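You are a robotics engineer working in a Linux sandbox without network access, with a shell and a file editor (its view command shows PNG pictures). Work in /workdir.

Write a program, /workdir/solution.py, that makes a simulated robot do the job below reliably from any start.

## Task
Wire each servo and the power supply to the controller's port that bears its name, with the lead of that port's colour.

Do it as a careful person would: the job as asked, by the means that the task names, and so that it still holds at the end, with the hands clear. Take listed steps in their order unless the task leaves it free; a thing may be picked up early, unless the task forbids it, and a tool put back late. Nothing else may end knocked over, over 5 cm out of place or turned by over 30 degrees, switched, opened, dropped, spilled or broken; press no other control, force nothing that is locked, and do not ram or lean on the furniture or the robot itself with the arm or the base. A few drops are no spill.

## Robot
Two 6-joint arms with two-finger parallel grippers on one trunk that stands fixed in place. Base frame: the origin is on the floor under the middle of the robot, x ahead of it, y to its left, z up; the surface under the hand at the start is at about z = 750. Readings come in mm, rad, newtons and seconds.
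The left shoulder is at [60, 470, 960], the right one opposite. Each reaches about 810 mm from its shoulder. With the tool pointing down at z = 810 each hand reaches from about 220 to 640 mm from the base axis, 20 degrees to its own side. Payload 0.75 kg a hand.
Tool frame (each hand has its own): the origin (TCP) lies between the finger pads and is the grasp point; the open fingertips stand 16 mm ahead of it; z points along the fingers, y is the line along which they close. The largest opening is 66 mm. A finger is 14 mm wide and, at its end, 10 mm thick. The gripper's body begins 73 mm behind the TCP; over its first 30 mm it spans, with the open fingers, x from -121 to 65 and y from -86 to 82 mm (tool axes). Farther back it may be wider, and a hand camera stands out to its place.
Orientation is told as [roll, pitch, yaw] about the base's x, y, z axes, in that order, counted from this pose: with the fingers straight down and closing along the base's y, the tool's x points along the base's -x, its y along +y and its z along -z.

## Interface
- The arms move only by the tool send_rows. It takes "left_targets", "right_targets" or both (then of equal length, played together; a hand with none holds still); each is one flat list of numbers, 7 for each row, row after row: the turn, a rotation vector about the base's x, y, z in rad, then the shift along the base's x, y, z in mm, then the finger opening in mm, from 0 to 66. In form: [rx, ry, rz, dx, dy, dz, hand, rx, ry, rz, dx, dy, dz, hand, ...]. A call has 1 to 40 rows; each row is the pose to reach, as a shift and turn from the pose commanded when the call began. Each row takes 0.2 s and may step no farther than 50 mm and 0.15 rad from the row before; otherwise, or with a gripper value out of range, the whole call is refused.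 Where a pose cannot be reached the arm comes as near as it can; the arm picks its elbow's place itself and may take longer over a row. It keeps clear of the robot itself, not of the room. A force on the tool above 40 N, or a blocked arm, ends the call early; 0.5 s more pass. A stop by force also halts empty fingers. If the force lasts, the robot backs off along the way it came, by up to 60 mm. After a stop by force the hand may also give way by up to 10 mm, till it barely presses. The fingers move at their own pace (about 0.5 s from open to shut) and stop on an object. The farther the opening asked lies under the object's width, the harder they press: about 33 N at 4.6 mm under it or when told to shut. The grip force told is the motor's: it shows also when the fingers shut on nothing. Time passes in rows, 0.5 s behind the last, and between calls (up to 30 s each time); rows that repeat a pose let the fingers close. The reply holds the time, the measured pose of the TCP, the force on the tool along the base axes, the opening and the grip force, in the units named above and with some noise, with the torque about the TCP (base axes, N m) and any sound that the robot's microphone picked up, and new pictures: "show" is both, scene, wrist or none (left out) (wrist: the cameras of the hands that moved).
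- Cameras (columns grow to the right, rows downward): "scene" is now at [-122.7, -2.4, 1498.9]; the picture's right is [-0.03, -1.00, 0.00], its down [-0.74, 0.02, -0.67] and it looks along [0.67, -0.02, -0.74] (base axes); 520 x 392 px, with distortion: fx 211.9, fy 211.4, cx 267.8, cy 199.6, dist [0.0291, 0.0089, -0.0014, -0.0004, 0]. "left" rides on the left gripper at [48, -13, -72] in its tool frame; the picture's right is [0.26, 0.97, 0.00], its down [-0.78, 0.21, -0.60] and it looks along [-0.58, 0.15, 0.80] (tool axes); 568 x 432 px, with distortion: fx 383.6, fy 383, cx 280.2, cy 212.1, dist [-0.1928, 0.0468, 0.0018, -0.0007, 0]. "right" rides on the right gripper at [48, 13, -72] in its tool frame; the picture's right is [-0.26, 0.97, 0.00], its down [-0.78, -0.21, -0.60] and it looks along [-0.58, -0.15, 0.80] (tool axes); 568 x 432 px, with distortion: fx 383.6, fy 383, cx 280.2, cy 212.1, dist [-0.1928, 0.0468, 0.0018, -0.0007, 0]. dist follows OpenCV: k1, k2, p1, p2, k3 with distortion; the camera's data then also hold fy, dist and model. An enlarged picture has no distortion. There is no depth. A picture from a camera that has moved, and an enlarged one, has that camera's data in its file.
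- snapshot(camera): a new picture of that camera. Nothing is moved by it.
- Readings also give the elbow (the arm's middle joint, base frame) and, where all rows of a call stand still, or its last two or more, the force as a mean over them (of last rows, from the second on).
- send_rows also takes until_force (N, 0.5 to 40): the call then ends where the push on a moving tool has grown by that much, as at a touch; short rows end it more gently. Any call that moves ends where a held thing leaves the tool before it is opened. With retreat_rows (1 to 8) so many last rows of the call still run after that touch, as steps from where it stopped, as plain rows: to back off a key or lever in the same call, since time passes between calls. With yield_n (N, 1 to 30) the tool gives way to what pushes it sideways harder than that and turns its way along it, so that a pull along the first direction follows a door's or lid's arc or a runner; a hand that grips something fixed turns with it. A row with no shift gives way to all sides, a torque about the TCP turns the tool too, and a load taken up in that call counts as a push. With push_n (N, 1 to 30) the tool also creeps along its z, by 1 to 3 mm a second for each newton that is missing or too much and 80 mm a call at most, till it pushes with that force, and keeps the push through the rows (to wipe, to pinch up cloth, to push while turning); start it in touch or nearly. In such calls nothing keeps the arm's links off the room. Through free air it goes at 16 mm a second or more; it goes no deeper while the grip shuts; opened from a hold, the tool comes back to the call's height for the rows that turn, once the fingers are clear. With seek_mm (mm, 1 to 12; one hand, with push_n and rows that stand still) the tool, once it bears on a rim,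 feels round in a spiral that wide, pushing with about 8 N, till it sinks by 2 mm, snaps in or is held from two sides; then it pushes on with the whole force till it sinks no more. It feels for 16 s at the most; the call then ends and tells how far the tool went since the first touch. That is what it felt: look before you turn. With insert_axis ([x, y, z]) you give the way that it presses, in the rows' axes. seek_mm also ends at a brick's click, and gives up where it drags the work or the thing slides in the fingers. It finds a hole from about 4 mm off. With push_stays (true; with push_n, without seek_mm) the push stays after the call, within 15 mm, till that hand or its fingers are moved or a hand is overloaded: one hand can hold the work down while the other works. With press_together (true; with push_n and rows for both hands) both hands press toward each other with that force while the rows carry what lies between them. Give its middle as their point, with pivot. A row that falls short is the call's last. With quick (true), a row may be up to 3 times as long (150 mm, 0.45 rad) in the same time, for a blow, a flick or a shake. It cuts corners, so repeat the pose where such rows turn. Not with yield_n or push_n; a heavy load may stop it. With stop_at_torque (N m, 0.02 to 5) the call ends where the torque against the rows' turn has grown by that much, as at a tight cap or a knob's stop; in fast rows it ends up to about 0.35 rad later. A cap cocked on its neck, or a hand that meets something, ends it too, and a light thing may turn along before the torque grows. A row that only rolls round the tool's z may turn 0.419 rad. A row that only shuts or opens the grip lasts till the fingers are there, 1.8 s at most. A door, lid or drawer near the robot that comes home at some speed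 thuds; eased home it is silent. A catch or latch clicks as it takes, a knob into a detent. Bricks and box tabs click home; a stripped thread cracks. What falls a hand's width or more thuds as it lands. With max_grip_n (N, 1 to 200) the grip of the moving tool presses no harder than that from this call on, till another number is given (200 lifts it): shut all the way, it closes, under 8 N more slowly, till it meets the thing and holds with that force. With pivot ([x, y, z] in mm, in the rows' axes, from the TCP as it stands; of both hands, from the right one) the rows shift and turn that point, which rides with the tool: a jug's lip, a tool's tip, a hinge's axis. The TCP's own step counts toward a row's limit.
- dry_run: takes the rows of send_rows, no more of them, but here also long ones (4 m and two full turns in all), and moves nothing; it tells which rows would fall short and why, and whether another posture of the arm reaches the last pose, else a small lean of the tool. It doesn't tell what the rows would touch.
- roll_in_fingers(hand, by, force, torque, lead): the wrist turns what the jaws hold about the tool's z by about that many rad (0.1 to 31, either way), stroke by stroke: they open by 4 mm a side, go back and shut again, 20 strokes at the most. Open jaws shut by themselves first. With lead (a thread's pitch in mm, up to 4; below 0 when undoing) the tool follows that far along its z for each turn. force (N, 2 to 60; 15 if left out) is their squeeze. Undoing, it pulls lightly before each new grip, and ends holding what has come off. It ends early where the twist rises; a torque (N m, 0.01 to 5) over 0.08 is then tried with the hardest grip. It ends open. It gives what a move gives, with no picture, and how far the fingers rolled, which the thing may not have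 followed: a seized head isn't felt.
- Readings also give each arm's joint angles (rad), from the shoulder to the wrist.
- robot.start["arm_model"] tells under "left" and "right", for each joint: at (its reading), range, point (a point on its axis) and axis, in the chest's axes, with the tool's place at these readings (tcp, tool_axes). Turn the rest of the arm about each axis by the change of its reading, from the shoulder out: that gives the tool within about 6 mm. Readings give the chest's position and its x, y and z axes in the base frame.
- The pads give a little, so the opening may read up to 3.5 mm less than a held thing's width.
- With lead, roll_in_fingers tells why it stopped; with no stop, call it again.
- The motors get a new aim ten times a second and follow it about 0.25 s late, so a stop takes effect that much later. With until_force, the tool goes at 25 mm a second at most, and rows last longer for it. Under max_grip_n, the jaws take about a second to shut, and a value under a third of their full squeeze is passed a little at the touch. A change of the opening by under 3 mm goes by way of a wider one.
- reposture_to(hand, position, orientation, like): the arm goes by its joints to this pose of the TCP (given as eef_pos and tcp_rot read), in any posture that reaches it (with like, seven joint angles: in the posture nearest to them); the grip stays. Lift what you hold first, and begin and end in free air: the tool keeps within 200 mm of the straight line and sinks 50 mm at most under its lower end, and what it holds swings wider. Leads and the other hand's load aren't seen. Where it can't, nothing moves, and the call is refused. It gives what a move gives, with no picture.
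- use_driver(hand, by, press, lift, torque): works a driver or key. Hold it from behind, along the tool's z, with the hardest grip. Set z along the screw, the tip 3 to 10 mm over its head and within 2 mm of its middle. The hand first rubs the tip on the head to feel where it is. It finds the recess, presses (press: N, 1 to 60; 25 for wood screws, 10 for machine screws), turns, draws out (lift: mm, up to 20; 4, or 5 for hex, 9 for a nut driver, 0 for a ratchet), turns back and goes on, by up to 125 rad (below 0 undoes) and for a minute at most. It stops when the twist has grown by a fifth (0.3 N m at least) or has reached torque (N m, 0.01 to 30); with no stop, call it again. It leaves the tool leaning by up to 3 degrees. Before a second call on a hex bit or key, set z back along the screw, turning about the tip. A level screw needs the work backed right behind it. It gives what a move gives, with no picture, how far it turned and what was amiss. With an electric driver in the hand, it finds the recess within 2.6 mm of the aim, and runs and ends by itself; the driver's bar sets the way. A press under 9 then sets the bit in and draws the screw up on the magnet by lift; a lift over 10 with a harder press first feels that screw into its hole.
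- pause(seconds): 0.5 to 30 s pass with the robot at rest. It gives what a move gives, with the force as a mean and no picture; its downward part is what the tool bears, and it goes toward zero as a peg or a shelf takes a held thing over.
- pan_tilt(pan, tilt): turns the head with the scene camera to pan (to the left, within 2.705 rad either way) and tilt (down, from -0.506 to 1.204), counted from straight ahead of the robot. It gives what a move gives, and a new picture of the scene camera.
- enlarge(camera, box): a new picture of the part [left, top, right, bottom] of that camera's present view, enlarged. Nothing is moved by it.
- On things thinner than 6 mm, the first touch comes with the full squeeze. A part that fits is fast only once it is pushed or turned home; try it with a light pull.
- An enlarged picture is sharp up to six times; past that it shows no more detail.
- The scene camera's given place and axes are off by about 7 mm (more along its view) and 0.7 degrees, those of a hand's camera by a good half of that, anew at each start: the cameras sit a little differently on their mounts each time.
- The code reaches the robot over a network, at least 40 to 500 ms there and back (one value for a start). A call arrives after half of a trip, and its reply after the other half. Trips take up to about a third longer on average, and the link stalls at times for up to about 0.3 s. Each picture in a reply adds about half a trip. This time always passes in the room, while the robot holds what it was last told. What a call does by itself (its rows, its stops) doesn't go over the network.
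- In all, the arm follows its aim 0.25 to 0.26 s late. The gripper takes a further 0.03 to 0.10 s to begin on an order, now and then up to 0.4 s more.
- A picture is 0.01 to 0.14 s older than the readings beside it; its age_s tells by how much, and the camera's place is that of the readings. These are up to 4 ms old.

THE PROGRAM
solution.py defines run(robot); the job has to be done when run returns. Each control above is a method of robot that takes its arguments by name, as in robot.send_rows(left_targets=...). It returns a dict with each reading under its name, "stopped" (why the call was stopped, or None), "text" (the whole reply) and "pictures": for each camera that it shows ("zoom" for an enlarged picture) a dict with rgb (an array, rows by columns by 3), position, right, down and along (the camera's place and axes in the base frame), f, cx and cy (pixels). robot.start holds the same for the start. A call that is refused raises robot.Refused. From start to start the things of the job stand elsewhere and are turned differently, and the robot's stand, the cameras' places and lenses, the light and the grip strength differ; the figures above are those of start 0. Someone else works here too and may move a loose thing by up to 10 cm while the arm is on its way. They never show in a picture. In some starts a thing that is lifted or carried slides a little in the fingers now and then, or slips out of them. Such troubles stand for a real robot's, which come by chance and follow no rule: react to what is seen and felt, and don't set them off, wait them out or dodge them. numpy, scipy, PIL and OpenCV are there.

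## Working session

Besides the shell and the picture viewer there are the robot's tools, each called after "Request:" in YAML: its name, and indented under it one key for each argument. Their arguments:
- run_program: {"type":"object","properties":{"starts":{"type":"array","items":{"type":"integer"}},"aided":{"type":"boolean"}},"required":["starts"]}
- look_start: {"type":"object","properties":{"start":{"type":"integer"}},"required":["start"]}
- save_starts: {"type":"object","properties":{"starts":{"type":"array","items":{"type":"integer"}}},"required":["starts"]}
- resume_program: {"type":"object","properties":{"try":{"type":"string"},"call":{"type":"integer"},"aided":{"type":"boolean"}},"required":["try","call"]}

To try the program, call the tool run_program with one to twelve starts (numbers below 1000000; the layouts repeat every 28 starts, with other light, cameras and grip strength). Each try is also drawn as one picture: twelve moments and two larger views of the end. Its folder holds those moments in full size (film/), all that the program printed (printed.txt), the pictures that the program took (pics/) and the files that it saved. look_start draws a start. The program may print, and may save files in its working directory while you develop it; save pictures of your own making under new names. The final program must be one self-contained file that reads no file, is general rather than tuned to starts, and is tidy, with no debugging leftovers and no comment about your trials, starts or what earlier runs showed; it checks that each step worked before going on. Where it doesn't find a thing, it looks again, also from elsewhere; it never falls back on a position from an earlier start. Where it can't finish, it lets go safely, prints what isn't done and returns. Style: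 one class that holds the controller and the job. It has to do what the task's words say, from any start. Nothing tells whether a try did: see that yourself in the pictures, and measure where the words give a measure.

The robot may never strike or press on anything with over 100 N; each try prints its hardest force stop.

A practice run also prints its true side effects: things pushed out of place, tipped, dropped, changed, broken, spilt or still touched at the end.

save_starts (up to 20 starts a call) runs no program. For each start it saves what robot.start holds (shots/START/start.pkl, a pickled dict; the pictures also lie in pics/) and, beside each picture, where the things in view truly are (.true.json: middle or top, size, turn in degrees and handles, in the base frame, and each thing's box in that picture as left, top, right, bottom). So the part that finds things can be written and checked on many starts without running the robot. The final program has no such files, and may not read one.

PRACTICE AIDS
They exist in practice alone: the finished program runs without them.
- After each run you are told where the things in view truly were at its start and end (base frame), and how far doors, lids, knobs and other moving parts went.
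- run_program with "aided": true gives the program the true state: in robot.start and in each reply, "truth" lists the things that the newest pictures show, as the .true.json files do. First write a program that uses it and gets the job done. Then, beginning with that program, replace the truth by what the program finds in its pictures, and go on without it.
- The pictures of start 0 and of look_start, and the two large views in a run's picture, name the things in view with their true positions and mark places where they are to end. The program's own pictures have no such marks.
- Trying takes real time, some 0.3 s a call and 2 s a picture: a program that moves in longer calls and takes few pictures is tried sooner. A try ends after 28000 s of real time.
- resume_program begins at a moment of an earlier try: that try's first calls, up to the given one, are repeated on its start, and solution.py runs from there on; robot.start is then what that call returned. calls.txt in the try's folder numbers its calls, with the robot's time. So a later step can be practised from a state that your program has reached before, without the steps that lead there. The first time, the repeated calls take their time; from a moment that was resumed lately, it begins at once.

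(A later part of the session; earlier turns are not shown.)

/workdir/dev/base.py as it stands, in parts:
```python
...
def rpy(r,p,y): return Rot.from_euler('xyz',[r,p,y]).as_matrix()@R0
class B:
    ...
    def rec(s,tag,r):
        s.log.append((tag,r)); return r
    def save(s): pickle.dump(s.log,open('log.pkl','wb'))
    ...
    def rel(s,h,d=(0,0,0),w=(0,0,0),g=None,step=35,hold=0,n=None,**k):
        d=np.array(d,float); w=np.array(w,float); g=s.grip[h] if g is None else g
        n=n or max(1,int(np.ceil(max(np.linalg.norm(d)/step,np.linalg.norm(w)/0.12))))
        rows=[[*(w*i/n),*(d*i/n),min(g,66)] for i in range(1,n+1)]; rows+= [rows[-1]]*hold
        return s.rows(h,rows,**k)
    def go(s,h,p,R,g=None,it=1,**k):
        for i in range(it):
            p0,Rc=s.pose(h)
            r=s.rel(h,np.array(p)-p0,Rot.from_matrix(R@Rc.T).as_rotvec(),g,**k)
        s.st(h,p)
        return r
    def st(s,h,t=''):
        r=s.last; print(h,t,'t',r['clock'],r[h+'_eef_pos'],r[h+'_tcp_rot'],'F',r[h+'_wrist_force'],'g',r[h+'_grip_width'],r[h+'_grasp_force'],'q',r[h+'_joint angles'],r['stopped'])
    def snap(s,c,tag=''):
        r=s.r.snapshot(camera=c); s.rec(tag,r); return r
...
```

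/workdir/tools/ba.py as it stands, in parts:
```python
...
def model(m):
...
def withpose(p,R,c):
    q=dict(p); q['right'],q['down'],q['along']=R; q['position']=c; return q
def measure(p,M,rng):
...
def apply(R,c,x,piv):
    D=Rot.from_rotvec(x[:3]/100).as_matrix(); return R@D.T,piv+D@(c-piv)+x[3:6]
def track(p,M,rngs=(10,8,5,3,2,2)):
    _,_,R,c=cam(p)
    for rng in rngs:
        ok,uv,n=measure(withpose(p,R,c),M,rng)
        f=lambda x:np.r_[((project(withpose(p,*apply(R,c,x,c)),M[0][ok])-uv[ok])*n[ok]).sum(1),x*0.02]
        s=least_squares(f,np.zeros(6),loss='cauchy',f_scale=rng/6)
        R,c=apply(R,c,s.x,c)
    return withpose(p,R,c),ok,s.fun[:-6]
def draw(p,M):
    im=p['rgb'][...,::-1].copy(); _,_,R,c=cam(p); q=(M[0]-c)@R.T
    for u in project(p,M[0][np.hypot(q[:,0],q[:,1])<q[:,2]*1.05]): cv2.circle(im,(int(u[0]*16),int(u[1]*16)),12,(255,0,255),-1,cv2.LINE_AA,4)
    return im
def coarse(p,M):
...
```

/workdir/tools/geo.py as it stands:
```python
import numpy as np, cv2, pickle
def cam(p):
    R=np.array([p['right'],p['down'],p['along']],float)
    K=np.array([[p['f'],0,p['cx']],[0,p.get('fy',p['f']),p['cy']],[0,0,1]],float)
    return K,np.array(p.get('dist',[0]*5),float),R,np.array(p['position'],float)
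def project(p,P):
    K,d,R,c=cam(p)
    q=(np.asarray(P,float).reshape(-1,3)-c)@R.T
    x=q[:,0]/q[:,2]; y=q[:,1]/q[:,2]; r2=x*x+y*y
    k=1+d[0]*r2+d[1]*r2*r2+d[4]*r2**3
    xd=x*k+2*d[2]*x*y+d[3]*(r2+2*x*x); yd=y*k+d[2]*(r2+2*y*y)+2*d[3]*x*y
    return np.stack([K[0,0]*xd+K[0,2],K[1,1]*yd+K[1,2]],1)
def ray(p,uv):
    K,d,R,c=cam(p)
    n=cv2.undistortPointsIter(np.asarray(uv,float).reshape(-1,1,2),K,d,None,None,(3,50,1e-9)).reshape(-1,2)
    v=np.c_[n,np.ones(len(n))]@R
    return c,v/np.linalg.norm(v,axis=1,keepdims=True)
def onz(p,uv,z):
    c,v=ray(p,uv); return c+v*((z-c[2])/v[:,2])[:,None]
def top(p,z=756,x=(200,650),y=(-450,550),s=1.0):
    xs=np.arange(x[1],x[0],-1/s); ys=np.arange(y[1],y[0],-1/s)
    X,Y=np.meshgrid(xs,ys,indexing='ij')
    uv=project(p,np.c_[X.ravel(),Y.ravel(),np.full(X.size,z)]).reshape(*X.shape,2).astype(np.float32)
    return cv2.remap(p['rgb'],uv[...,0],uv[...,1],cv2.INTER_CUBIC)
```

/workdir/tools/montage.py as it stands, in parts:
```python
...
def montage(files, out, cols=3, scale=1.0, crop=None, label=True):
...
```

```bash
cd /workdir; cat > tools/t3.py <<'E'
from ba import *
V,raw,m=pickle.load(open('view/V2.pkl','rb'))
log=pickle.load(open('runs/005_start0/log.pkl','rb')); st=pickle.load(open('shots/0/start.pkl','rb'))
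R0=np.diag([-1.,1,-1]); J=[0,1,3,4,5,6]
def fk(h,q):
    a=st['arm_model'][h]; R=np.eye(3); t=np.zeros(3); P=[];A=[]
    for i,j in enumerate(J):
        ax=np.array(a['axis'][j]); ax/=np.linalg.norm(ax); p=np.array(a['point'][j]); P.append(R@p+t+[0,0,960]); A.append(R@ax)
        D=Rot.from_rotvec(ax*(q[i]-a['at'][j])).as_matrix(); t=t+R@(p-D@p); R=R@D
    return R@a['tcp']+t+[0,0,960],R@np.array(a['tool_axes']).T,np.array(P),np.array(A)
if __name__=='__main__':
  D=[];k=4
  for i,(t,r) in enumerate(log):
    if t=='rail':
        h=list(r['pictures'])[0]; rd=log[i-1][1]; q=np.array(rd[h+'_joint angles'])[J]; p,R,P,A=fk(h,q)
        Rr=Rot.from_euler('xyz',rd[h+'_tcp_rot']).as_matrix()@R0
        _,_,Rc,c=cam(V[k]); _,_,Rq,cq=cam(raw[k]); k+=1
        mount=Rr.T@(cq+[424.6,10,750]-rd[h+'_eef_pos'])
        print(h,p-rd[h+'_eef_pos'],np.degrees(Rot.from_matrix(R@Rr.T).as_rotvec()),mount)
        D.append((h,q,P,A,p,np.degrees(Rot.from_matrix(Rc.T@Rq).as_rotvec()),c-cq,cq+[424.6,10,750],Rr))
  for h in('left','right'):
    for d in D:
        if d[0]==h:
            _,q,P,A,p,w,dt,c,Rr=d
            Jm=np.r_[np.cross(A,c-P).T,A.T]
            print(h,q,'dq deg',np.degrees(np.linalg.solve(Jm,np.r_[dt+[-1.5,1,2.7],np.radians(w)])))
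E
python3 tools/t3.py; python3 - <<'E'
import json
for s in range(28):
    t=json.load(open(f'/workdir/shots/{s}/pics/000_scene.true.json'))['things']
    for x in t:
        if 'plug' in x['name'] and (x['foot_top_z'][1]>764 or x['size'][:2]!=[16,13] or x['tilt']!=90): print(s,x['name'],x['centre'],x['size'],x['tilt'],x['foot_top_z'])
E
```

```text
left [-0.31 -0.12 -0.05] [-0.09  0.06  0.1 ] [ 49.97 -13.22 -72.97]
left [0.2  0.23 0.02] [ 0.01 -0.02 -0.06] [ 49.49 -12.94 -73.57]
left [-0.13 -0.49  0.2 ] [-0.05 -0.06 -0.14] [ 49.68 -14.03 -73.87]
left [ 0.32  0.21 -0.27] [-0.03  0.08  0.11] [ 49.26 -13.07 -73.23]
left [-0.33  0.04 -0.59] [ 0.11 -0.   -0.06] [ 49.62 -14.21 -74.02]
left [ 0.26  0.18 -0.16] [-0.04  0.04  0.02] [ 49.56 -13.14 -73.32]
left [ 0.02 -0.31  0.51] [-0.16 -0.05  0.01] [ 49.42 -13.5  -73.69]
left [0.82 0.18 0.21] [-0.02 -0.04  0.04] [ 49.08 -13.38 -73.58]
right [ 0.22 -0.23 -0.24] [-0.02  0.09 -0.02] [ 47.53  13.29 -73.8 ]
right [ 0.56 -0.48 -0.34] [-0.13  0.01 -0.08] [ 48.8   11.65 -71.01]
right [0.13 0.09 0.04] [-0.06 -0.01 -0.08] [ 48.33  12.23 -72.52]
right [-0.23 -0.16  0.34] [-0.04  0.01  0.01] [ 48.    12.37 -72.15]
right [-0.5   0.05  0.64] [ 0.02  0.03 -0.03] [ 48.44  12.22 -73.01]
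right [ 0.35 -0.38 -0.04] [ 0.05 -0.01  0.03] [ 48.1   11.77 -72.23]
right [-0.41  0.05 -0.06] [-0.05  0.03  0.05] [ 47.84  12.65 -73.29]
right [-0.2  -0.36 -0.13] [-0.04  0.04  0.08] [ 48.23  12.26 -72.22]
left [0.56 0.14 1.93 0.03 1.11 0.55] dq deg [ 1.53  0.17 -1.14 -2.8   1.75  1.18]
left [ 0.68  0.14  2.29 -0.6   0.45  1.19] dq deg [ 0.79 -0.44 -1.31  3.03  3.06 -5.18]
left [ 0.81  0.34  1.66 -0.01  1.14  0.79] dq deg [ 1.33 -0.06 -0.42 -2.99  0.81  0.77]
left [ 0.92  0.37  1.93 -0.52  0.66  1.31] dq deg [ 0.77 -0.4  -0.24 -0.85  1.22 -1.91]
left [ 0.95  0.63  1.19 -0.01  1.33  0.95] dq deg [ 1.11  0.61 -1.44 -2.84  1.57  0.38]
left [ 1.07  0.63  1.49 -0.45  0.89  1.32] dq deg [ 0.58  0.29 -1.39 -0.41  2.15 -2.07]
left [ 1.06  1.13  0.24 -0.05  1.73  1.05] dq deg [ 0.94  2.74 -5.7  -2.56  3.62 -0.48]
left [ 1.16  1.    0.81 -0.38  1.22  1.26] dq deg [ 0.63  0.85 -2.16 -1.2   2.27 -1.47]
right [ 1.04  1.1   0.3  -0.01  1.76  1.03] dq deg [ -0.51  -8.7   14.87   2.64 -11.1    2.06]
right [ 1.15  0.94  0.91 -0.39  1.17  1.27] dq deg [-0.77 -1.15  3.47  2.95 -2.89  1.56]
right [ 0.92  0.54  1.31 -0.01  1.27  0.95] dq deg [-0.51 -0.65  1.53  2.51 -2.91  1.75]
right [ 1.03  0.52  1.63 -0.46  0.82  1.31] dq deg [-0.92 -0.22  0.2   3.59 -1.89  0.68]
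right [ 0.74  0.28  1.76 -0.01  1.1   0.74] dq deg [-0.76 -0.18  0.92  2.85 -2.5   1.17]
right [ 0.86  0.27  2.07 -0.55  0.59  1.29] dq deg [-1.17 -0.01 -0.25  4.89 -1.65 -0.98]
right [ 0.49  0.09  2.05 -0.01  1.02  0.48] dq deg [-0.8  -0.44  1.52  2.7  -3.22  1.  ]
right [ 0.6   0.11  2.33 -0.58  0.41  1.11] dq deg [-0.98  0.1   0.11  3.73 -2.01  0.08]
2 yellow plug [318.0, -125.0, 757.0] [16.0, 13.0, 49.0] 89 [750.0, 764.0]
6 green plug [409.0, 232.0, 757.0] [16.0, 13.0, 49.0] 89 [750.0, 763.0]
7 yellow plug [430.0, -67.0, 757.0] [16.0, 13.0, 49.0] 89 [750.0, 763.0]
8 blue plug [502.0, 189.0, 762.0] [16.0, 13.0, 49.0] 85 [754.0, 771.0]
9 red plug [466.0, -66.0, 757.0] [16.0, 13.0, 50.0] 89 [750.0, 763.0]
14 red plug [331.0, -61.0, 757.0] [16.0, 13.0, 50.0] 89 [750.0, 764.0]
17 green plug [348.0, 151.0, 757.0] [16.0, 13.0, 49.0] 88 [750.0, 764.0]
19 yellow plug [371.0, -162.0, 757.0] [16.0, 13.0, 49.0] 89 [750.0, 764.0]
21 yellow plug [543.0, -165.0, 765.0] [16.0, 13.0, 49.0] 91 [758.0, 772.0]
22 red plug [347.0, -127.0, 757.0] [16.0, 13.0, 50.0] 88 [750.0, 764.0]
23 green plug [402.0, 284.0, 757.0] [16.0, 13.0, 49.0] 89 [750.0, 764.0]
25 green plug [378.0, 231.0, 757.0] [16.0, 13.0, 49.0] 88 [750.0, 764.0]
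```

```bash
cd /workdir; cat dev/base.py > solution.py; cat >> solution.py <<'E'
def run(robot):
    b=B(robot)
    b.go('left',[300,400,1000],rpy(0,0,0))
    h='right'
    def look(tag):
        b.last=b.rec('rd',robot.pause(seconds=0.5)); b.snap(h,tag)
    for P,R in (([360,20,880],rpy(0,0,0)),([385,-10,815],rpy(0,-.35,0))):
        b.go(h,P,R); b.snap(h,'rail0'); look('rail1'); look('rail2')
        for d in ([0,0,30],[0,0,-20],[0,-30,0],[0,20,0],[-30,0,0]):
            b.rel(h,d); b.rel(h,-np.array(d)); look('rail'+str(d))
    for P,R in (([330,-60,900],rpy(0,-.3,-.8)),([340,60-100,900],rpy(0,0,-1.3)),([340,-200,900],rpy(0,-.3,1.0)),([360,-165,815],rpy(0,-.3,0)),([360,-270,815],rpy(0,-.3,0)),([300,-100,950],rpy(0,0,0))):
        b.go(h,P,R); look('rail')
    b.go(h,[330,-200,850],rpy(0,0,-1.57))
    for g in (66,50,36,24,12,0):
        b.rel(h,g=g,hold=2); b.st(h); b.snap(h,'finger')
    E=Rot.from_rotvec(np.radians([3.1,.7,-3])).as_matrix()
    for lean in (0,.15,.3,.45,-.3,0):
        R=E.T@rpy(lean,0,-1.57)
        b.go(h,[345,-180,790],R,it=2)
        b.rel(h,[0,0,-35],n=18,until_force=6); b.st(h,lean); b.snap(h,'touch'); b.rel(h,[0,0,25])
    for pitch in (-.25,-.5):
        R=E.T@rpy(0,pitch,-1.57)
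        b.go(h,[345,-180,790],R,it=2)
        b.rel(h,[0,0,-35],n=18,until_force=6); b.st(h,pitch); b.snap(h,'touch'); b.rel(h,[0,0,25])
    b.save()
E
cat > tools/t4.py <<'E'
from ba import *
import glob
V,raw,m=pickle.load(open('view/V2.pkl','rb')); M=model(m)
d=sorted(glob.glob('runs/*/'))[-1]; log=pickle.load(open(d+'log.pkl','rb')); out=[]
for k,(t,r) in enumerate(log):
    if t.startswith('rail'):
        q=dict(r['pictures']['right']); q['position']=q['position']-[423,10,752.7]
        E=Rot.from_rotvec(np.radians([3,.7,-3])).as_matrix(); _,_,Rq,cq=cam(q)
        p,ok,res=track(coarse(withpose(q,Rq@E.T,cq),M),M)
        _,_,R,c=cam(p); out.append((q,p,log[k-1][1]))
        print(t,ok.sum(),np.median(abs(res)).round(2),'rot',np.degrees(Rot.from_matrix(R.T@Rq).as_rotvec()),'tcp',c+R[2]*87.5-cq-Rq[2]*87.5,log[k-1][1]['right_eef_pos'],log[k-1][1]['right_wrist_force'])
pickle.dump(out,open('view/V3.pkl','wb'))
E
```

```text
(no output)
```

Request:
run_program:
  starts: [0]

```text
start 0: the program ran to its end; ended at 128 s after 124 calls; force stops 0; side effects: none; picture: runs/009_start0/film.png
truly, at the start (base frame, mm): green lead middle [318.0, -58.0, 753.0]; green plug middle [324.0, 177.0, 756.0], turned -1.0 degrees; green plug middle [314.0, -292.0, 756.0], turned 179.0 degrees; red lead middle [379.0, -30.0, 753.0]; red plug middle [370.0, 204.0, 756.0], turned 2.0 degrees; red plug middle [387.0, -265.0, 756.0], turned -178.0 degrees; yellow lead middle [265.0, 65.0, 754.0]; yellow plug middle [289.0, 278.0, 756.0], turned -41.0 degrees; yellow plug middle [288.0, -161.0, 756.0], turned 168.0 degrees; blue lead middle [287.0, 61.0, 753.0]; blue plug middle [334.0, 290.0, 756.0], turned -14.0 degrees; blue plug middle [244.0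, -169.0, 756.0], turned 170.0 degrees; flat brush middle [620.0, 115.0, 754.0], turned -2.0 degrees; liner brush middle [615.0, 50.0, 753.0], turned 3.0 degrees; fat round brush middle [620.0, -15.0, 754.0], turned -1.0 degrees; small canvas panel middle [633.0, -238.0, 755.0], turned -92.0 degrees
truly, at the end (base frame, mm): green lead middle [318.0, -58.0, 753.0]; green plug middle [324.0, 177.0, 756.0], turned -1.0 degrees; green plug middle [314.0, -292.0, 756.0], turned 179.0 degrees; red lead middle [379.0, -30.0, 753.0]; red plug middle [370.0, 204.0, 756.0], turned 2.0 degrees; red plug middle [387.0, -265.0, 756.0], turned -178.0 degrees; yellow lead middle [265.0, 65.0, 754.0]; yellow plug middle [289.0, 278.0, 756.0], turned -41.0 degrees; yellow plug middle [288.0, -161.0, 756.0], turned 168.0 degrees; blue lead middle [287.0, 61.0, 753.0]; blue plug middle [334.0, 290.0, 756.0], turned -14.0 degrees; blue plug middle [244.0, -169.0, 756.0], turned 170.0 degrees; small canvas panel middle [633.0, -238.0, 755.0], turned -92.0 degrees; small canvas panel middle [635.0, -235.0, 752.0], turned -88.0 degrees; fat round brush middle [620.0, -15.0, 754.0], turned -1.0 degrees; liner brush middle [615.0, 50.0, 753.0], turned 3.0 degrees
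```

```bash
cd /workdir; d=$(ls -d runs/*/ | tail -1); python3 tools/t4.py; grep -v '^right \[' $d/out.txt | cut -c1-130
```

```text
rail0 381 0.11 rot [ 3.09  1.07 -2.54] tcp [-1.59  3.24 -2.09] [356.5, 17.6, 877.5] [-6.4, -9.9, -1.4]
rail1 378 0.12 rot [ 3.11  1.15 -2.53] tcp [-1.47  3.18 -2.  ] [357.1, 18.2, 877.5] [-6.6, -10.8, -0.4]
rail2 378 0.11 rot [ 3.12  1.22 -2.52] tcp [-1.44  3.13 -1.9 ] [357.1, 18.3, 877.5] [-5.8, -9.8, -0.9]
rail[0, 0, 30] 370 0.11 rot [ 3.12  1.11 -2.47] tcp [-1.71  3.28 -2.09] [358.2, 19.4, 882.4] [1.6, 1.3, 2.3]
rail[0, 0, -20] 379 0.12 rot [ 3.07  1.19 -2.55] tcp [-1.6   3.31 -2.26] [357.8, 16.7, 873.0] [-4.3, -5.4, -1.0]
rail[0, -30, 0] 374 0.1 rot [ 3.07  1.03 -2.5 ] tcp [-1.8   3.11 -2.15] [358.9, 18.2, 878.8] [-7.4, -10.6, 0.2]
rail[0, 20, 0] 394 0.14 rot [ 3.06  1.16 -2.53] tcp [-1.48  3.29 -1.94] [359.0, 17.0, 865.1] [8.7, 14.4, -0.2]
rail[-30, 0, 0] 382 0.12 rot [ 3.06  1.07 -2.56] tcp [-1.67  3.03 -2.23] [356.9, 15.8, 878.1] [-6.5, -10.8, -1.0]
rail0 240 0.15 rot [ 3.49  1.61 -2.55] tcp [-1.35  1.92 -2.15] [384.8, -12.6, 802.1] [5.2, 9.7, -3.7]
rail1 229 0.12 rot [ 3.47  1.96 -2.58] tcp [-1.27  2.18 -1.6 ] [385.5, -12.5, 803.5] [2.4, 6.4, -2.3]
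rail2 257 0.19 rot [ 3.26  5.35 -3.03] tcp [-0.32  2.45 -0.11] [385.5, -12.4, 803.7] [3.9, 6.3, -2.1]
rail[0, 0, 30] 296 0.14 rot [ 3.36  2.68 -2.73] tcp [-0.27  2.4  -1.72] [386.9, -9.4, 821.8] [1.1, 0.9, 2.9]
rail[0, 0, -20] 224 0.11 rot [ 3.46  1.86 -2.56] tcp [-1.55  1.97 -1.75] [384.1, -15.4, 802.2] [-0.6, 1.5, -3.7]
rail[0, -30, 0] 300 0.16 rot [ 3.34  2.8  -2.85] tcp [-0.54  2.48 -1.46] [381.9, -12.4, 818.5] [-4.5, -6.6, 1.3]
rail[0, 20, 0] 232 0.13 rot [ 3.49  1.99 -2.52] tcp [-1.4   2.05 -1.83] [384.8, -10.4, 803.4] [5.6, 9.9, -2.7]
rail[-30, 0, 0] 262 0.29 rot [ 2.76  5.6  -3.95] tcp [ 1.25  3.15 -1.06] [386.6, -13.6, 814.3] [-3.5, -6.8, 0.9]
rail 248 0.15 rot [ 3.31  0.97 -2.26] tcp [-4.75  0.59 -3.68] [330.9, -57.6, 890.7] [1.9, 3.7, -3.4]
rail 259 0.16 rot [ 3.08  0.7  -2.73] tcp [-5.5   2.76 -2.21] [340.6, -37.5, 900.9] [6.6, 9.1, -0.2]
rail 464 0.17 rot [ 2.88  0.61 -3.43] tcp [2.45 6.68 0.06] [339.4, -198.6, 908.3] [4.6, 4.2, -1.5]
rail 134 0.17 rot [ 3.19  2.01 -4.25] tcp [-1.15  3.72 -1.32] [357.7, -167.1, 818.2] [-2.2, -4.9, 1.2]
rail 112 0.07 rot [ 3.44  1.08 -3.21] tcp [-0.35  1.82 -1.38] [360.7, -269.0, 814.0] [4.3, 4.0, -3.7]
rail 263 0.23 rot [ 3.    1.43 -2.89] tcp [-0.99  4.41 -1.86] [302.6, -98.2, 951.1] [-3.7, -5.1, -1.8]
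left [300, 400, 1000] t 2.2 [301.5, 398.9, 1003.7] [-0.002, 0.01, 0.002] F [3.7, -1.2, 1.6] g 66.0 0.0 q [0.283, -0.328, 0.0, 2.09
right  t 67.7 [326.8, -199.8, 850.6] [0.002, -0.019, -1.567] F [2.3, 3.8, -0.3] g 66.0 0.0 q [0.799, 0.288, 0.0, 1.927, -0.017, 0.
right  t 69.3 [326.9, -200.2, 850.8] [0.002, -0.021, -1.572] F [3.0, 2.0, -0.6] g 50.1 0.0 q [0.799, 0.288, 0.0, 1.929, -0.019, 0.
right  t 71.0 [327.1, -200.6, 850.8] [0.0, -0.017, -1.571] F [1.6, 1.5, -0.9] g 36.0 0.1 q [0.796, 0.288, 0.0, 1.929, -0.016, 0.93
right  t 72.6 [327.4, -201.0, 850.5] [0.003, -0.021, -1.573] F [2.1, 1.6, -0.6] g 23.9 0.1 q [0.798, 0.288, 0.0, 1.929, -0.021, 0.
right  t 74.2 [326.9, -200.6, 850.5] [0.002, -0.019, -1.571] F [1.5, 1.4, -0.8] g 12.3 0.3 q [0.798, 0.288, 0.0, 1.929, -0.017, 0.
right  t 75.8 [327.1, -200.8, 850.6] [0.002, -0.021, -1.571] F [1.4, 0.9, -1.3] g 0.0 25.9 q [0.798, 0.288, 0.0, 1.929, -0.019, 0.
right 0 t 81.7 [347.8, -178.6, 765.0] [0.019, -0.054, -1.518] F [-1.9, -0.2, 1.3] g 0.0 25.5 q [0.817, 0.557, 0.0, 1.833, -0.075, 
right 0.15 t 89.1 [346.4, -179.8, 766.1] [0.182, -0.04, -1.515] F [0.3, 0.7, 0.2] g 0.0 25.9 q [0.869, 0.503, 0.0, 1.951, -0.279, 
right 0.3 t 96.4 [347.7, -178.4, 767.3] [0.325, -0.044, -1.515] F [0.2, -1.5, 1.2] g 0.0 25.7 q [0.923, 0.485, 0.0, 2.019, -0.567,
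right 0.45 t 101.7 [348.0, -178.2, 785.5] [0.41, -0.056, -1.498] F [-2.6, -3.5, 2.4] g 0.0 26.4 q [0.958, 0.435, 0.0, 2.058, -0.72
right -0.3 t 107.0 [345.3, -179.1, 787.6] [-0.297, -0.056, -1.517] F [-2.9, -2.3, 1.0] g 0.0 25.4 q [0.726, 0.634, 0.0, 1.616, 0.1
right 0 t 114.2 [347.7, -177.8, 766.0] [0.038, -0.035, -1.519] F [0.6, 0.4, 2.3] g 0.0 25.7 q [0.817, 0.543, 0.0, 1.855, -0.075, 0
right -0.25 t 120.8 [345.4, -180.1, 768.5] [0.011, -0.307, -1.523] F [-1.9, -2.0, 0.3] g 0.0 25.9 q [0.895, 0.649, 0.0, 1.67, -0.2
right -0.5 t 127.2 [345.0, -179.7, 770.4] [0.016, -0.56, -1.529] F [-0.8, 0.0, 1.9] g 0.0 25.7 q [0.96, 0.778, 0.0, 1.487, -0.351,
```

```bash
cd /workdir; cat > tools/t5.py <<'E'
from ba import *
log=pickle.load(open('runs/009_start0/log.pkl','rb'))
ims=[r['pictures']['right']['rgb'][...,::-1] for t,r in log if t=='finger']
ims=[(255*(i/255.)**0.6).astype(np.uint8) for i in ims]
montage([ims[i] for i in (0,2,3,5)],'view/m.png',2,1.5)
R0=np.diag([-1.,1,-1])
for s in range(0,28,3):
    d=pickle.load(open(f'shots/{s}/start.pkl','rb')); o=[]
    for h in('left','right'):
        R=Rot.from_euler('xyz',d[h+'_tcp_rot']).as_matrix()@R0; p=d['pictures'][h]
        o+=[R.T@(p['position']-d[h+'_eef_pos']),R.T@p['along']*10]
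    print(s,*o,d['pictures']['scene']['position'],d['head pan, tilt'],d['pictures']['left']['cx'],d['pictures']['left']['dist'][0])
E
python3 tools/t5.py
```

```text
0 [ 49.69 -13.42 -72.94] [-5.76  1.53  8.03] [ 48.23  12.41 -72.72] [-5.76 -1.54  8.03] [-122.7   -2.4 1498.9] [-0.028, 0.838] 280.2 -0.1928
3 [ 49.79 -12.22 -73.28] [-5.77  1.52  8.02] [ 48.07  12.64 -72.54] [-5.77 -1.53  8.03] [-125.7    4.4 1494.6] [0.054, 0.888] 280.2 -0.1928
6 [ 49.72 -12.82 -72.89] [-5.77  1.54  8.02] [ 48.37  12.53 -72.55] [-5.76 -1.53  8.03] [-136.7    5.6 1482.2] [0.079, 1.051] 280.2 -0.1928
9 [ 48.37 -14.14 -73.23] [-5.77  1.51  8.03] [ 47.89  12.77 -72.63] [-5.76 -1.54  8.03] [-125.9   17.1 1496.9] [0.208, 0.86] 280.2 -0.1928
12 [ 46.64 -13.21 -73.37] [-5.78  1.54  8.01] [ 48.32  12.86 -72.66] [-5.79 -1.51  8.01] [-139.2  -24.  1483.7] [-0.34, 1.03] 280.2 -0.1928
15 [ 48.49 -14.48 -73.35] [-5.77  1.54  8.02] [ 47.86  12.92 -72.61] [-5.77 -1.52  8.03] [-121.    -4.3 1501.6] [-0.051, 0.805] 280.2 -0.1928
18 [ 49.45 -13.72 -73.38] [-5.78  1.52  8.02] [ 47.96  12.67 -72.58] [-5.78 -1.54  8.02] [-136.6   20.4 1485.1] [0.283, 1.012] 280.2 -0.1928
21 [ 46.96 -13.26 -73.15] [-5.78  1.52  8.02] [ 48.37  13.09 -72.88] [-5.78 -1.52  8.02] [-125.1  -22.4 1499.7] [-0.267, 0.826] 280.2 -0.1928
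24 [ 47.92 -11.46 -73.31] [-5.77  1.53  8.03] [ 48.65  12.62 -72.73] [-5.76 -1.53  8.03] [-116.8  -15.2 1511.4] [-0.168, 0.693] 280.2 -0.1928
27 [ 49.2  -13.67 -73.06] [-5.77  1.53  8.02] [ 48.24  12.81 -72.5 ] [-5.78 -1.54  8.02] [-132.9   10.6 1486.6] [0.141, 0.99] 280.2 -0.1928
```

View /workdir/view/m.png

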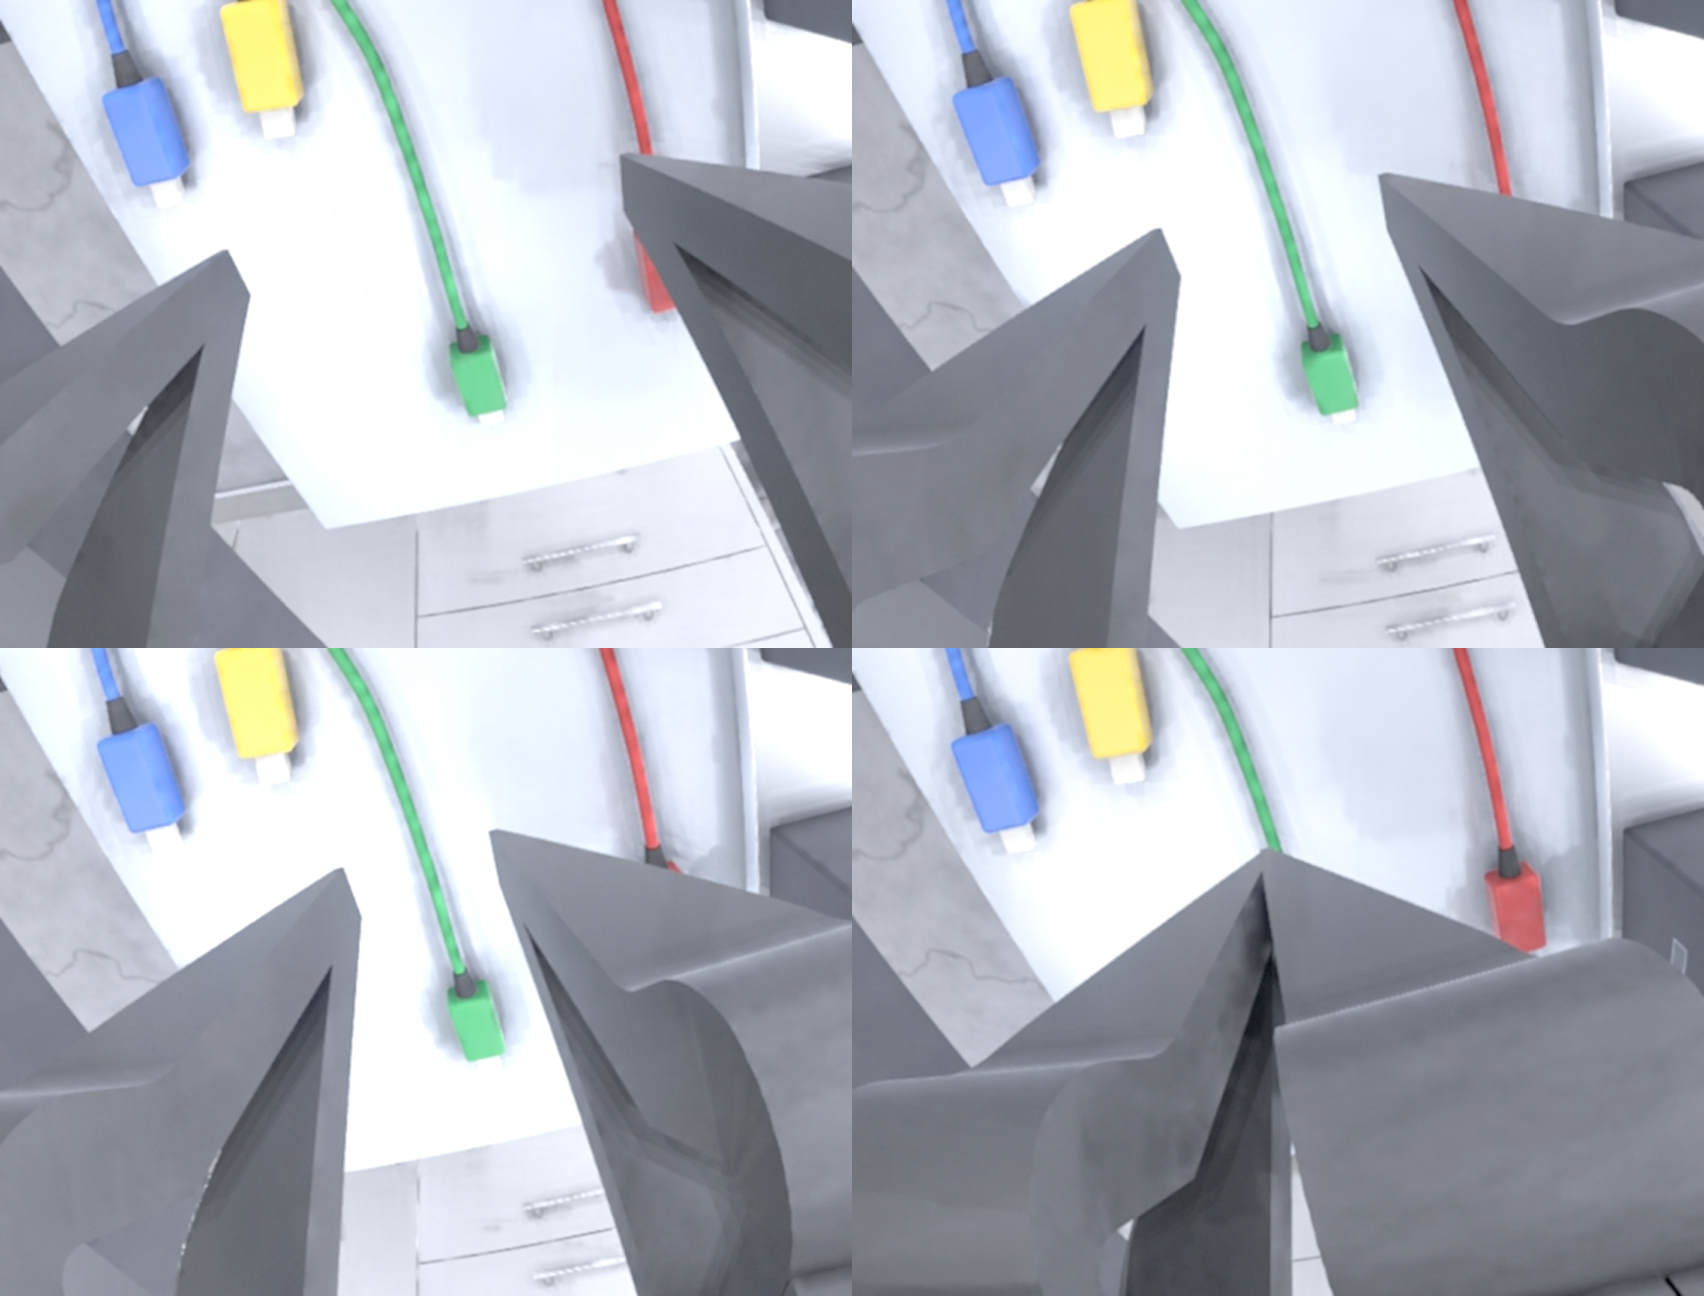

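```bash
cd /workdir; cat > tools/t6.py <<'E'
from ba import *
R0=np.diag([-1.,1,-1])
for run in ('004_start0','006_start0'):
    log=pickle.load(open(f'runs/{run}/log.pkl','rb'))
    for k,(t,r) in enumerate(log):
        if 'left' in r.get('pictures',{}) and 'left_eef_pos' in log[k-1][1]:
            d=log[k-1][1]; R=Rot.from_euler('xyz',d['left_tcp_rot']).as_matrix()@R0
            print(d['left_tcp_rot'],R.T@(r['pictures']['left']['position']-d['left_eef_pos']))
def fm(m,g):
    o=[]
    for s in(1,-1):
        h=g/2+m[1]; S=np.array([1,s,1.])
        L=[([m[0]-1,h,16],[-m[0]+1,h,16],[0,1,0]),([-m[0],h,16],[m[2],h+m[3],-20],[0,1,0]),([m[4],h+m[5],16],[m[6],h+m[7],-10],[-1,-.3,0])]
        for (a,b,n),ts in zip(L,(np.linspace(0,1,8),np.linspace(.08,1,14),np.linspace(.1,1,14))):
            a=np.array(a)*S; b=np.array(b)*S
            for t in ts: o.append((a+t*(b-a),(b-a)/np.linalg.norm(b-a),np.array(n)*S,-np.ones(3),0))
    return [np.array(x,float) for x in zip(*o)]
def toolcam(p,rd,h):
    R=Rot.from_euler('xyz',rd[h+'_tcp_rot']).as_matrix()@R0; _,_,Rc,c=cam(p)
    return withpose(p,Rc@R,R.T@(c-rd[h+'_eef_pos']))
log=pickle.load(open('runs/009_start0/log.pkl','rb'))
F=[(r['pictures']['right'],log[k-1][1]) for k,(t,r) in enumerate(log) if t=='finger'][:4]
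p0=toolcam(*F[0],'right'); _,_,R,c=cam(p0); Rn,cn=R,c
m=np.array([5,0,-18,5,5,1,14,13.])
for rng in (20,14,10,6,4,2,2):
    obs=[measure(withpose(p,R,c),fm(m,rd['right_grip_width']),rng) for p,rd in F]
    def f(x):
        RR,cc=apply(R,c,x[8:],c)
        return np.concatenate([((project(withpose(p,RR,cc),fm(m+x[:8],rd['right_grip_width'])[0][ok])-uv[ok])*n[ok]).sum(1) for (p,rd),(ok,uv,n) in zip(F,obs)]+[x*.03,Rot.from_matrix(RR.T@Rn).as_rotvec()*60])
    s=least_squares(f,np.zeros(14),loss='cauchy',f_scale=rng/4); m=m+s.x[:8]; R,c=apply(R,c,s.x[8:],c)
print(m,c,np.degrees(Rot.from_matrix(R.T@Rn).as_rotvec()),np.median(abs(s.fun)))
montage([draw(withpose(p,R,c),fm(m,rd['right_grip_width']))[50:330] for p,rd in F],'view/m.png',2,1.3)
E
python3 tools/t6.py
```

```text
[-0.002, -0.005, 0.0] [ 49.43 -14.05 -73.52]
[-0.002, 0.0, 0.0] [ 49.7  -13.65 -73.57]
[0.002, -0.604, -0.005] [ 49.3  -13.47 -73.9 ]
[-0.021, 0.021, 1.597] [ 49.13 -11.4  -73.36]
[-0.052, 0.028, 1.707] [ 48.35 -11.42 -73.38]
[0.021, -0.262, 1.351] [ 48.89 -11.19 -73.2 ]
[0.017, -0.258, 1.351] [ 49.1  -11.48 -73.25]
[0.014, -0.258, 1.356] [ 48.82 -11.5  -73.24]
[0.017, -0.256, 1.354] [ 49.01 -11.64 -73.51]
[0.03, -0.267, 1.352] [ 48.86 -11.45 -73.87]
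[-0.042, -0.283, 0.042] [ 49.15 -13.16 -73.58]
[-0.04, -0.273, 0.053] [ 49.28 -13.3  -73.66]
[ 27.68   0.1  -54.97   4.28 -18.01   1.26 -20.42  11.83] [ -7.08  10.89 -78.52] [-0.21 17.31  0.01] 0.14134873946829574
```

View /workdir/view/m.png

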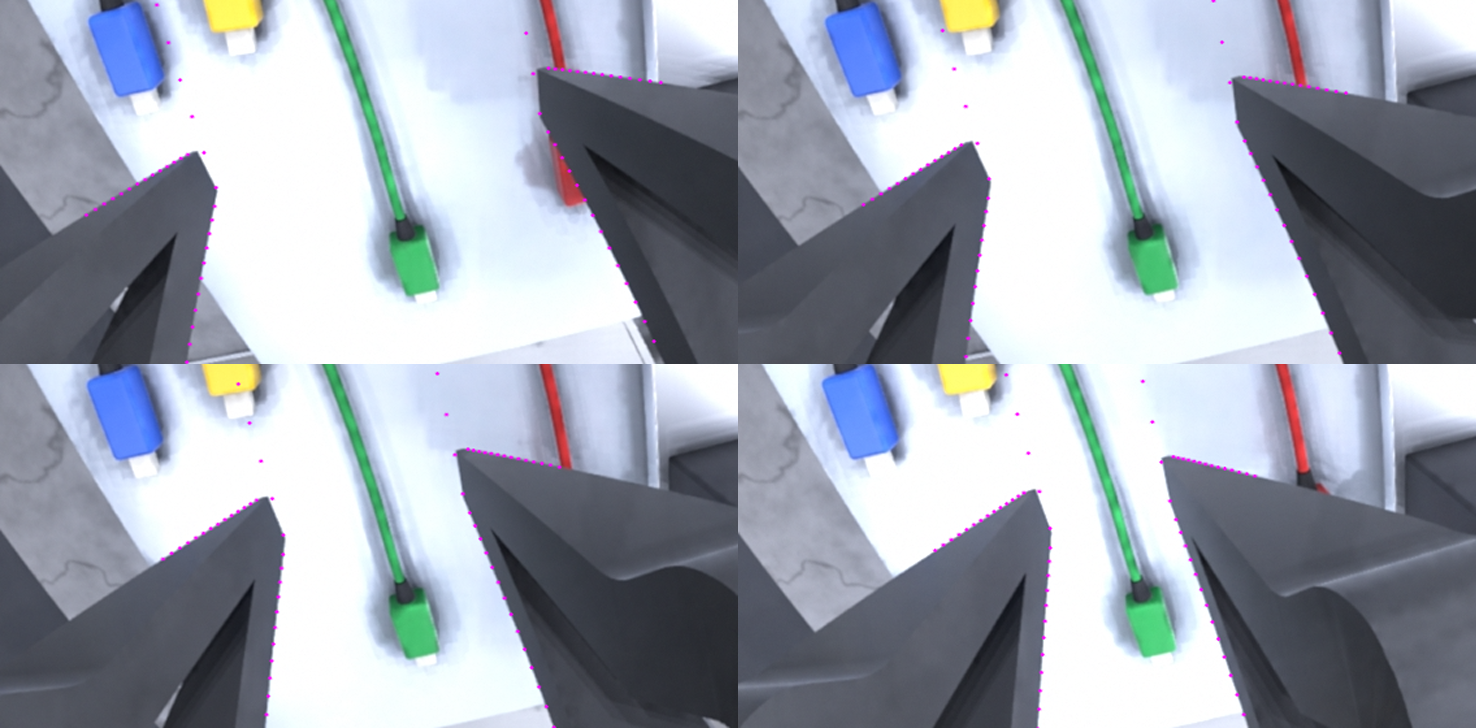

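```bash
cd /workdir; python3 - <<'E'
s=open('tools/t6.py').read()
s=s[:s.index("for run in")]+s[s.index("def fm"):]
s=s.replace("([m[4],h+m[5],16]","([m[0],h+m[5],16]").replace("RR,cc=apply(R,c,x[8:],c)","RR,cc=apply(R,c,x[8:]*[1,0,1,1,1,1],c)").replace("R,c=apply(R,c,s.x[8:],c)","R,c=apply(R,c,s.x[8:]*[1,0,1,1,1,1],c)").replace("x*.03","x*rng*.05")
s+='''
out=[];ims=[]
for sd in list(range(32))+[56,57,100,1001]:
    d=pickle.load(open(f'shots/{sd}/start.pkl','rb'))
    for h in('left','right'):
        p=toolcam(d['pictures'][h],d,h); _,_,R,c=cam(p); c=np.array([48.2,-12.7 if h=='left' else 12.7,-72.6]); c0=c; M=fm(m,d[h+'_grip_width'])
        for rng in (25,16,10,6,4,2,2):
            ok,uv,n=measure(withpose(p,R,c),M,rng)
            s=least_squares(lambda x:np.r_[((project(withpose(p,R,c+x),M[0][ok])-uv[ok])*n[ok]).sum(1),x*.05*rng],np.zeros(3),loss='cauchy',f_scale=rng/4); c=c+s.x
        out.append(np.r_[c-c0,(abs(s.fun[:-3])<.7).sum()])
out=np.array(out); g=out[out[:,3]>30]; print(len(g),g.mean(0),g.std(0),abs(g).max(0))
'''
open('tools/t6.py','w').write(s)
E
python3 tools/t6.py
```

```text
[  4.84   0.08 -17.68   3.57   5.     2.47  10.42  13.14] [ 42.89  10.78 -68.34] [-0.23  0.   -0.07] 0.13492543744988697
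68 [-2.77  0.1  -0.55 53.82] [2.76 2.36 4.04 8.08] [ 9.04  6.94 10.13 67.  ]
```

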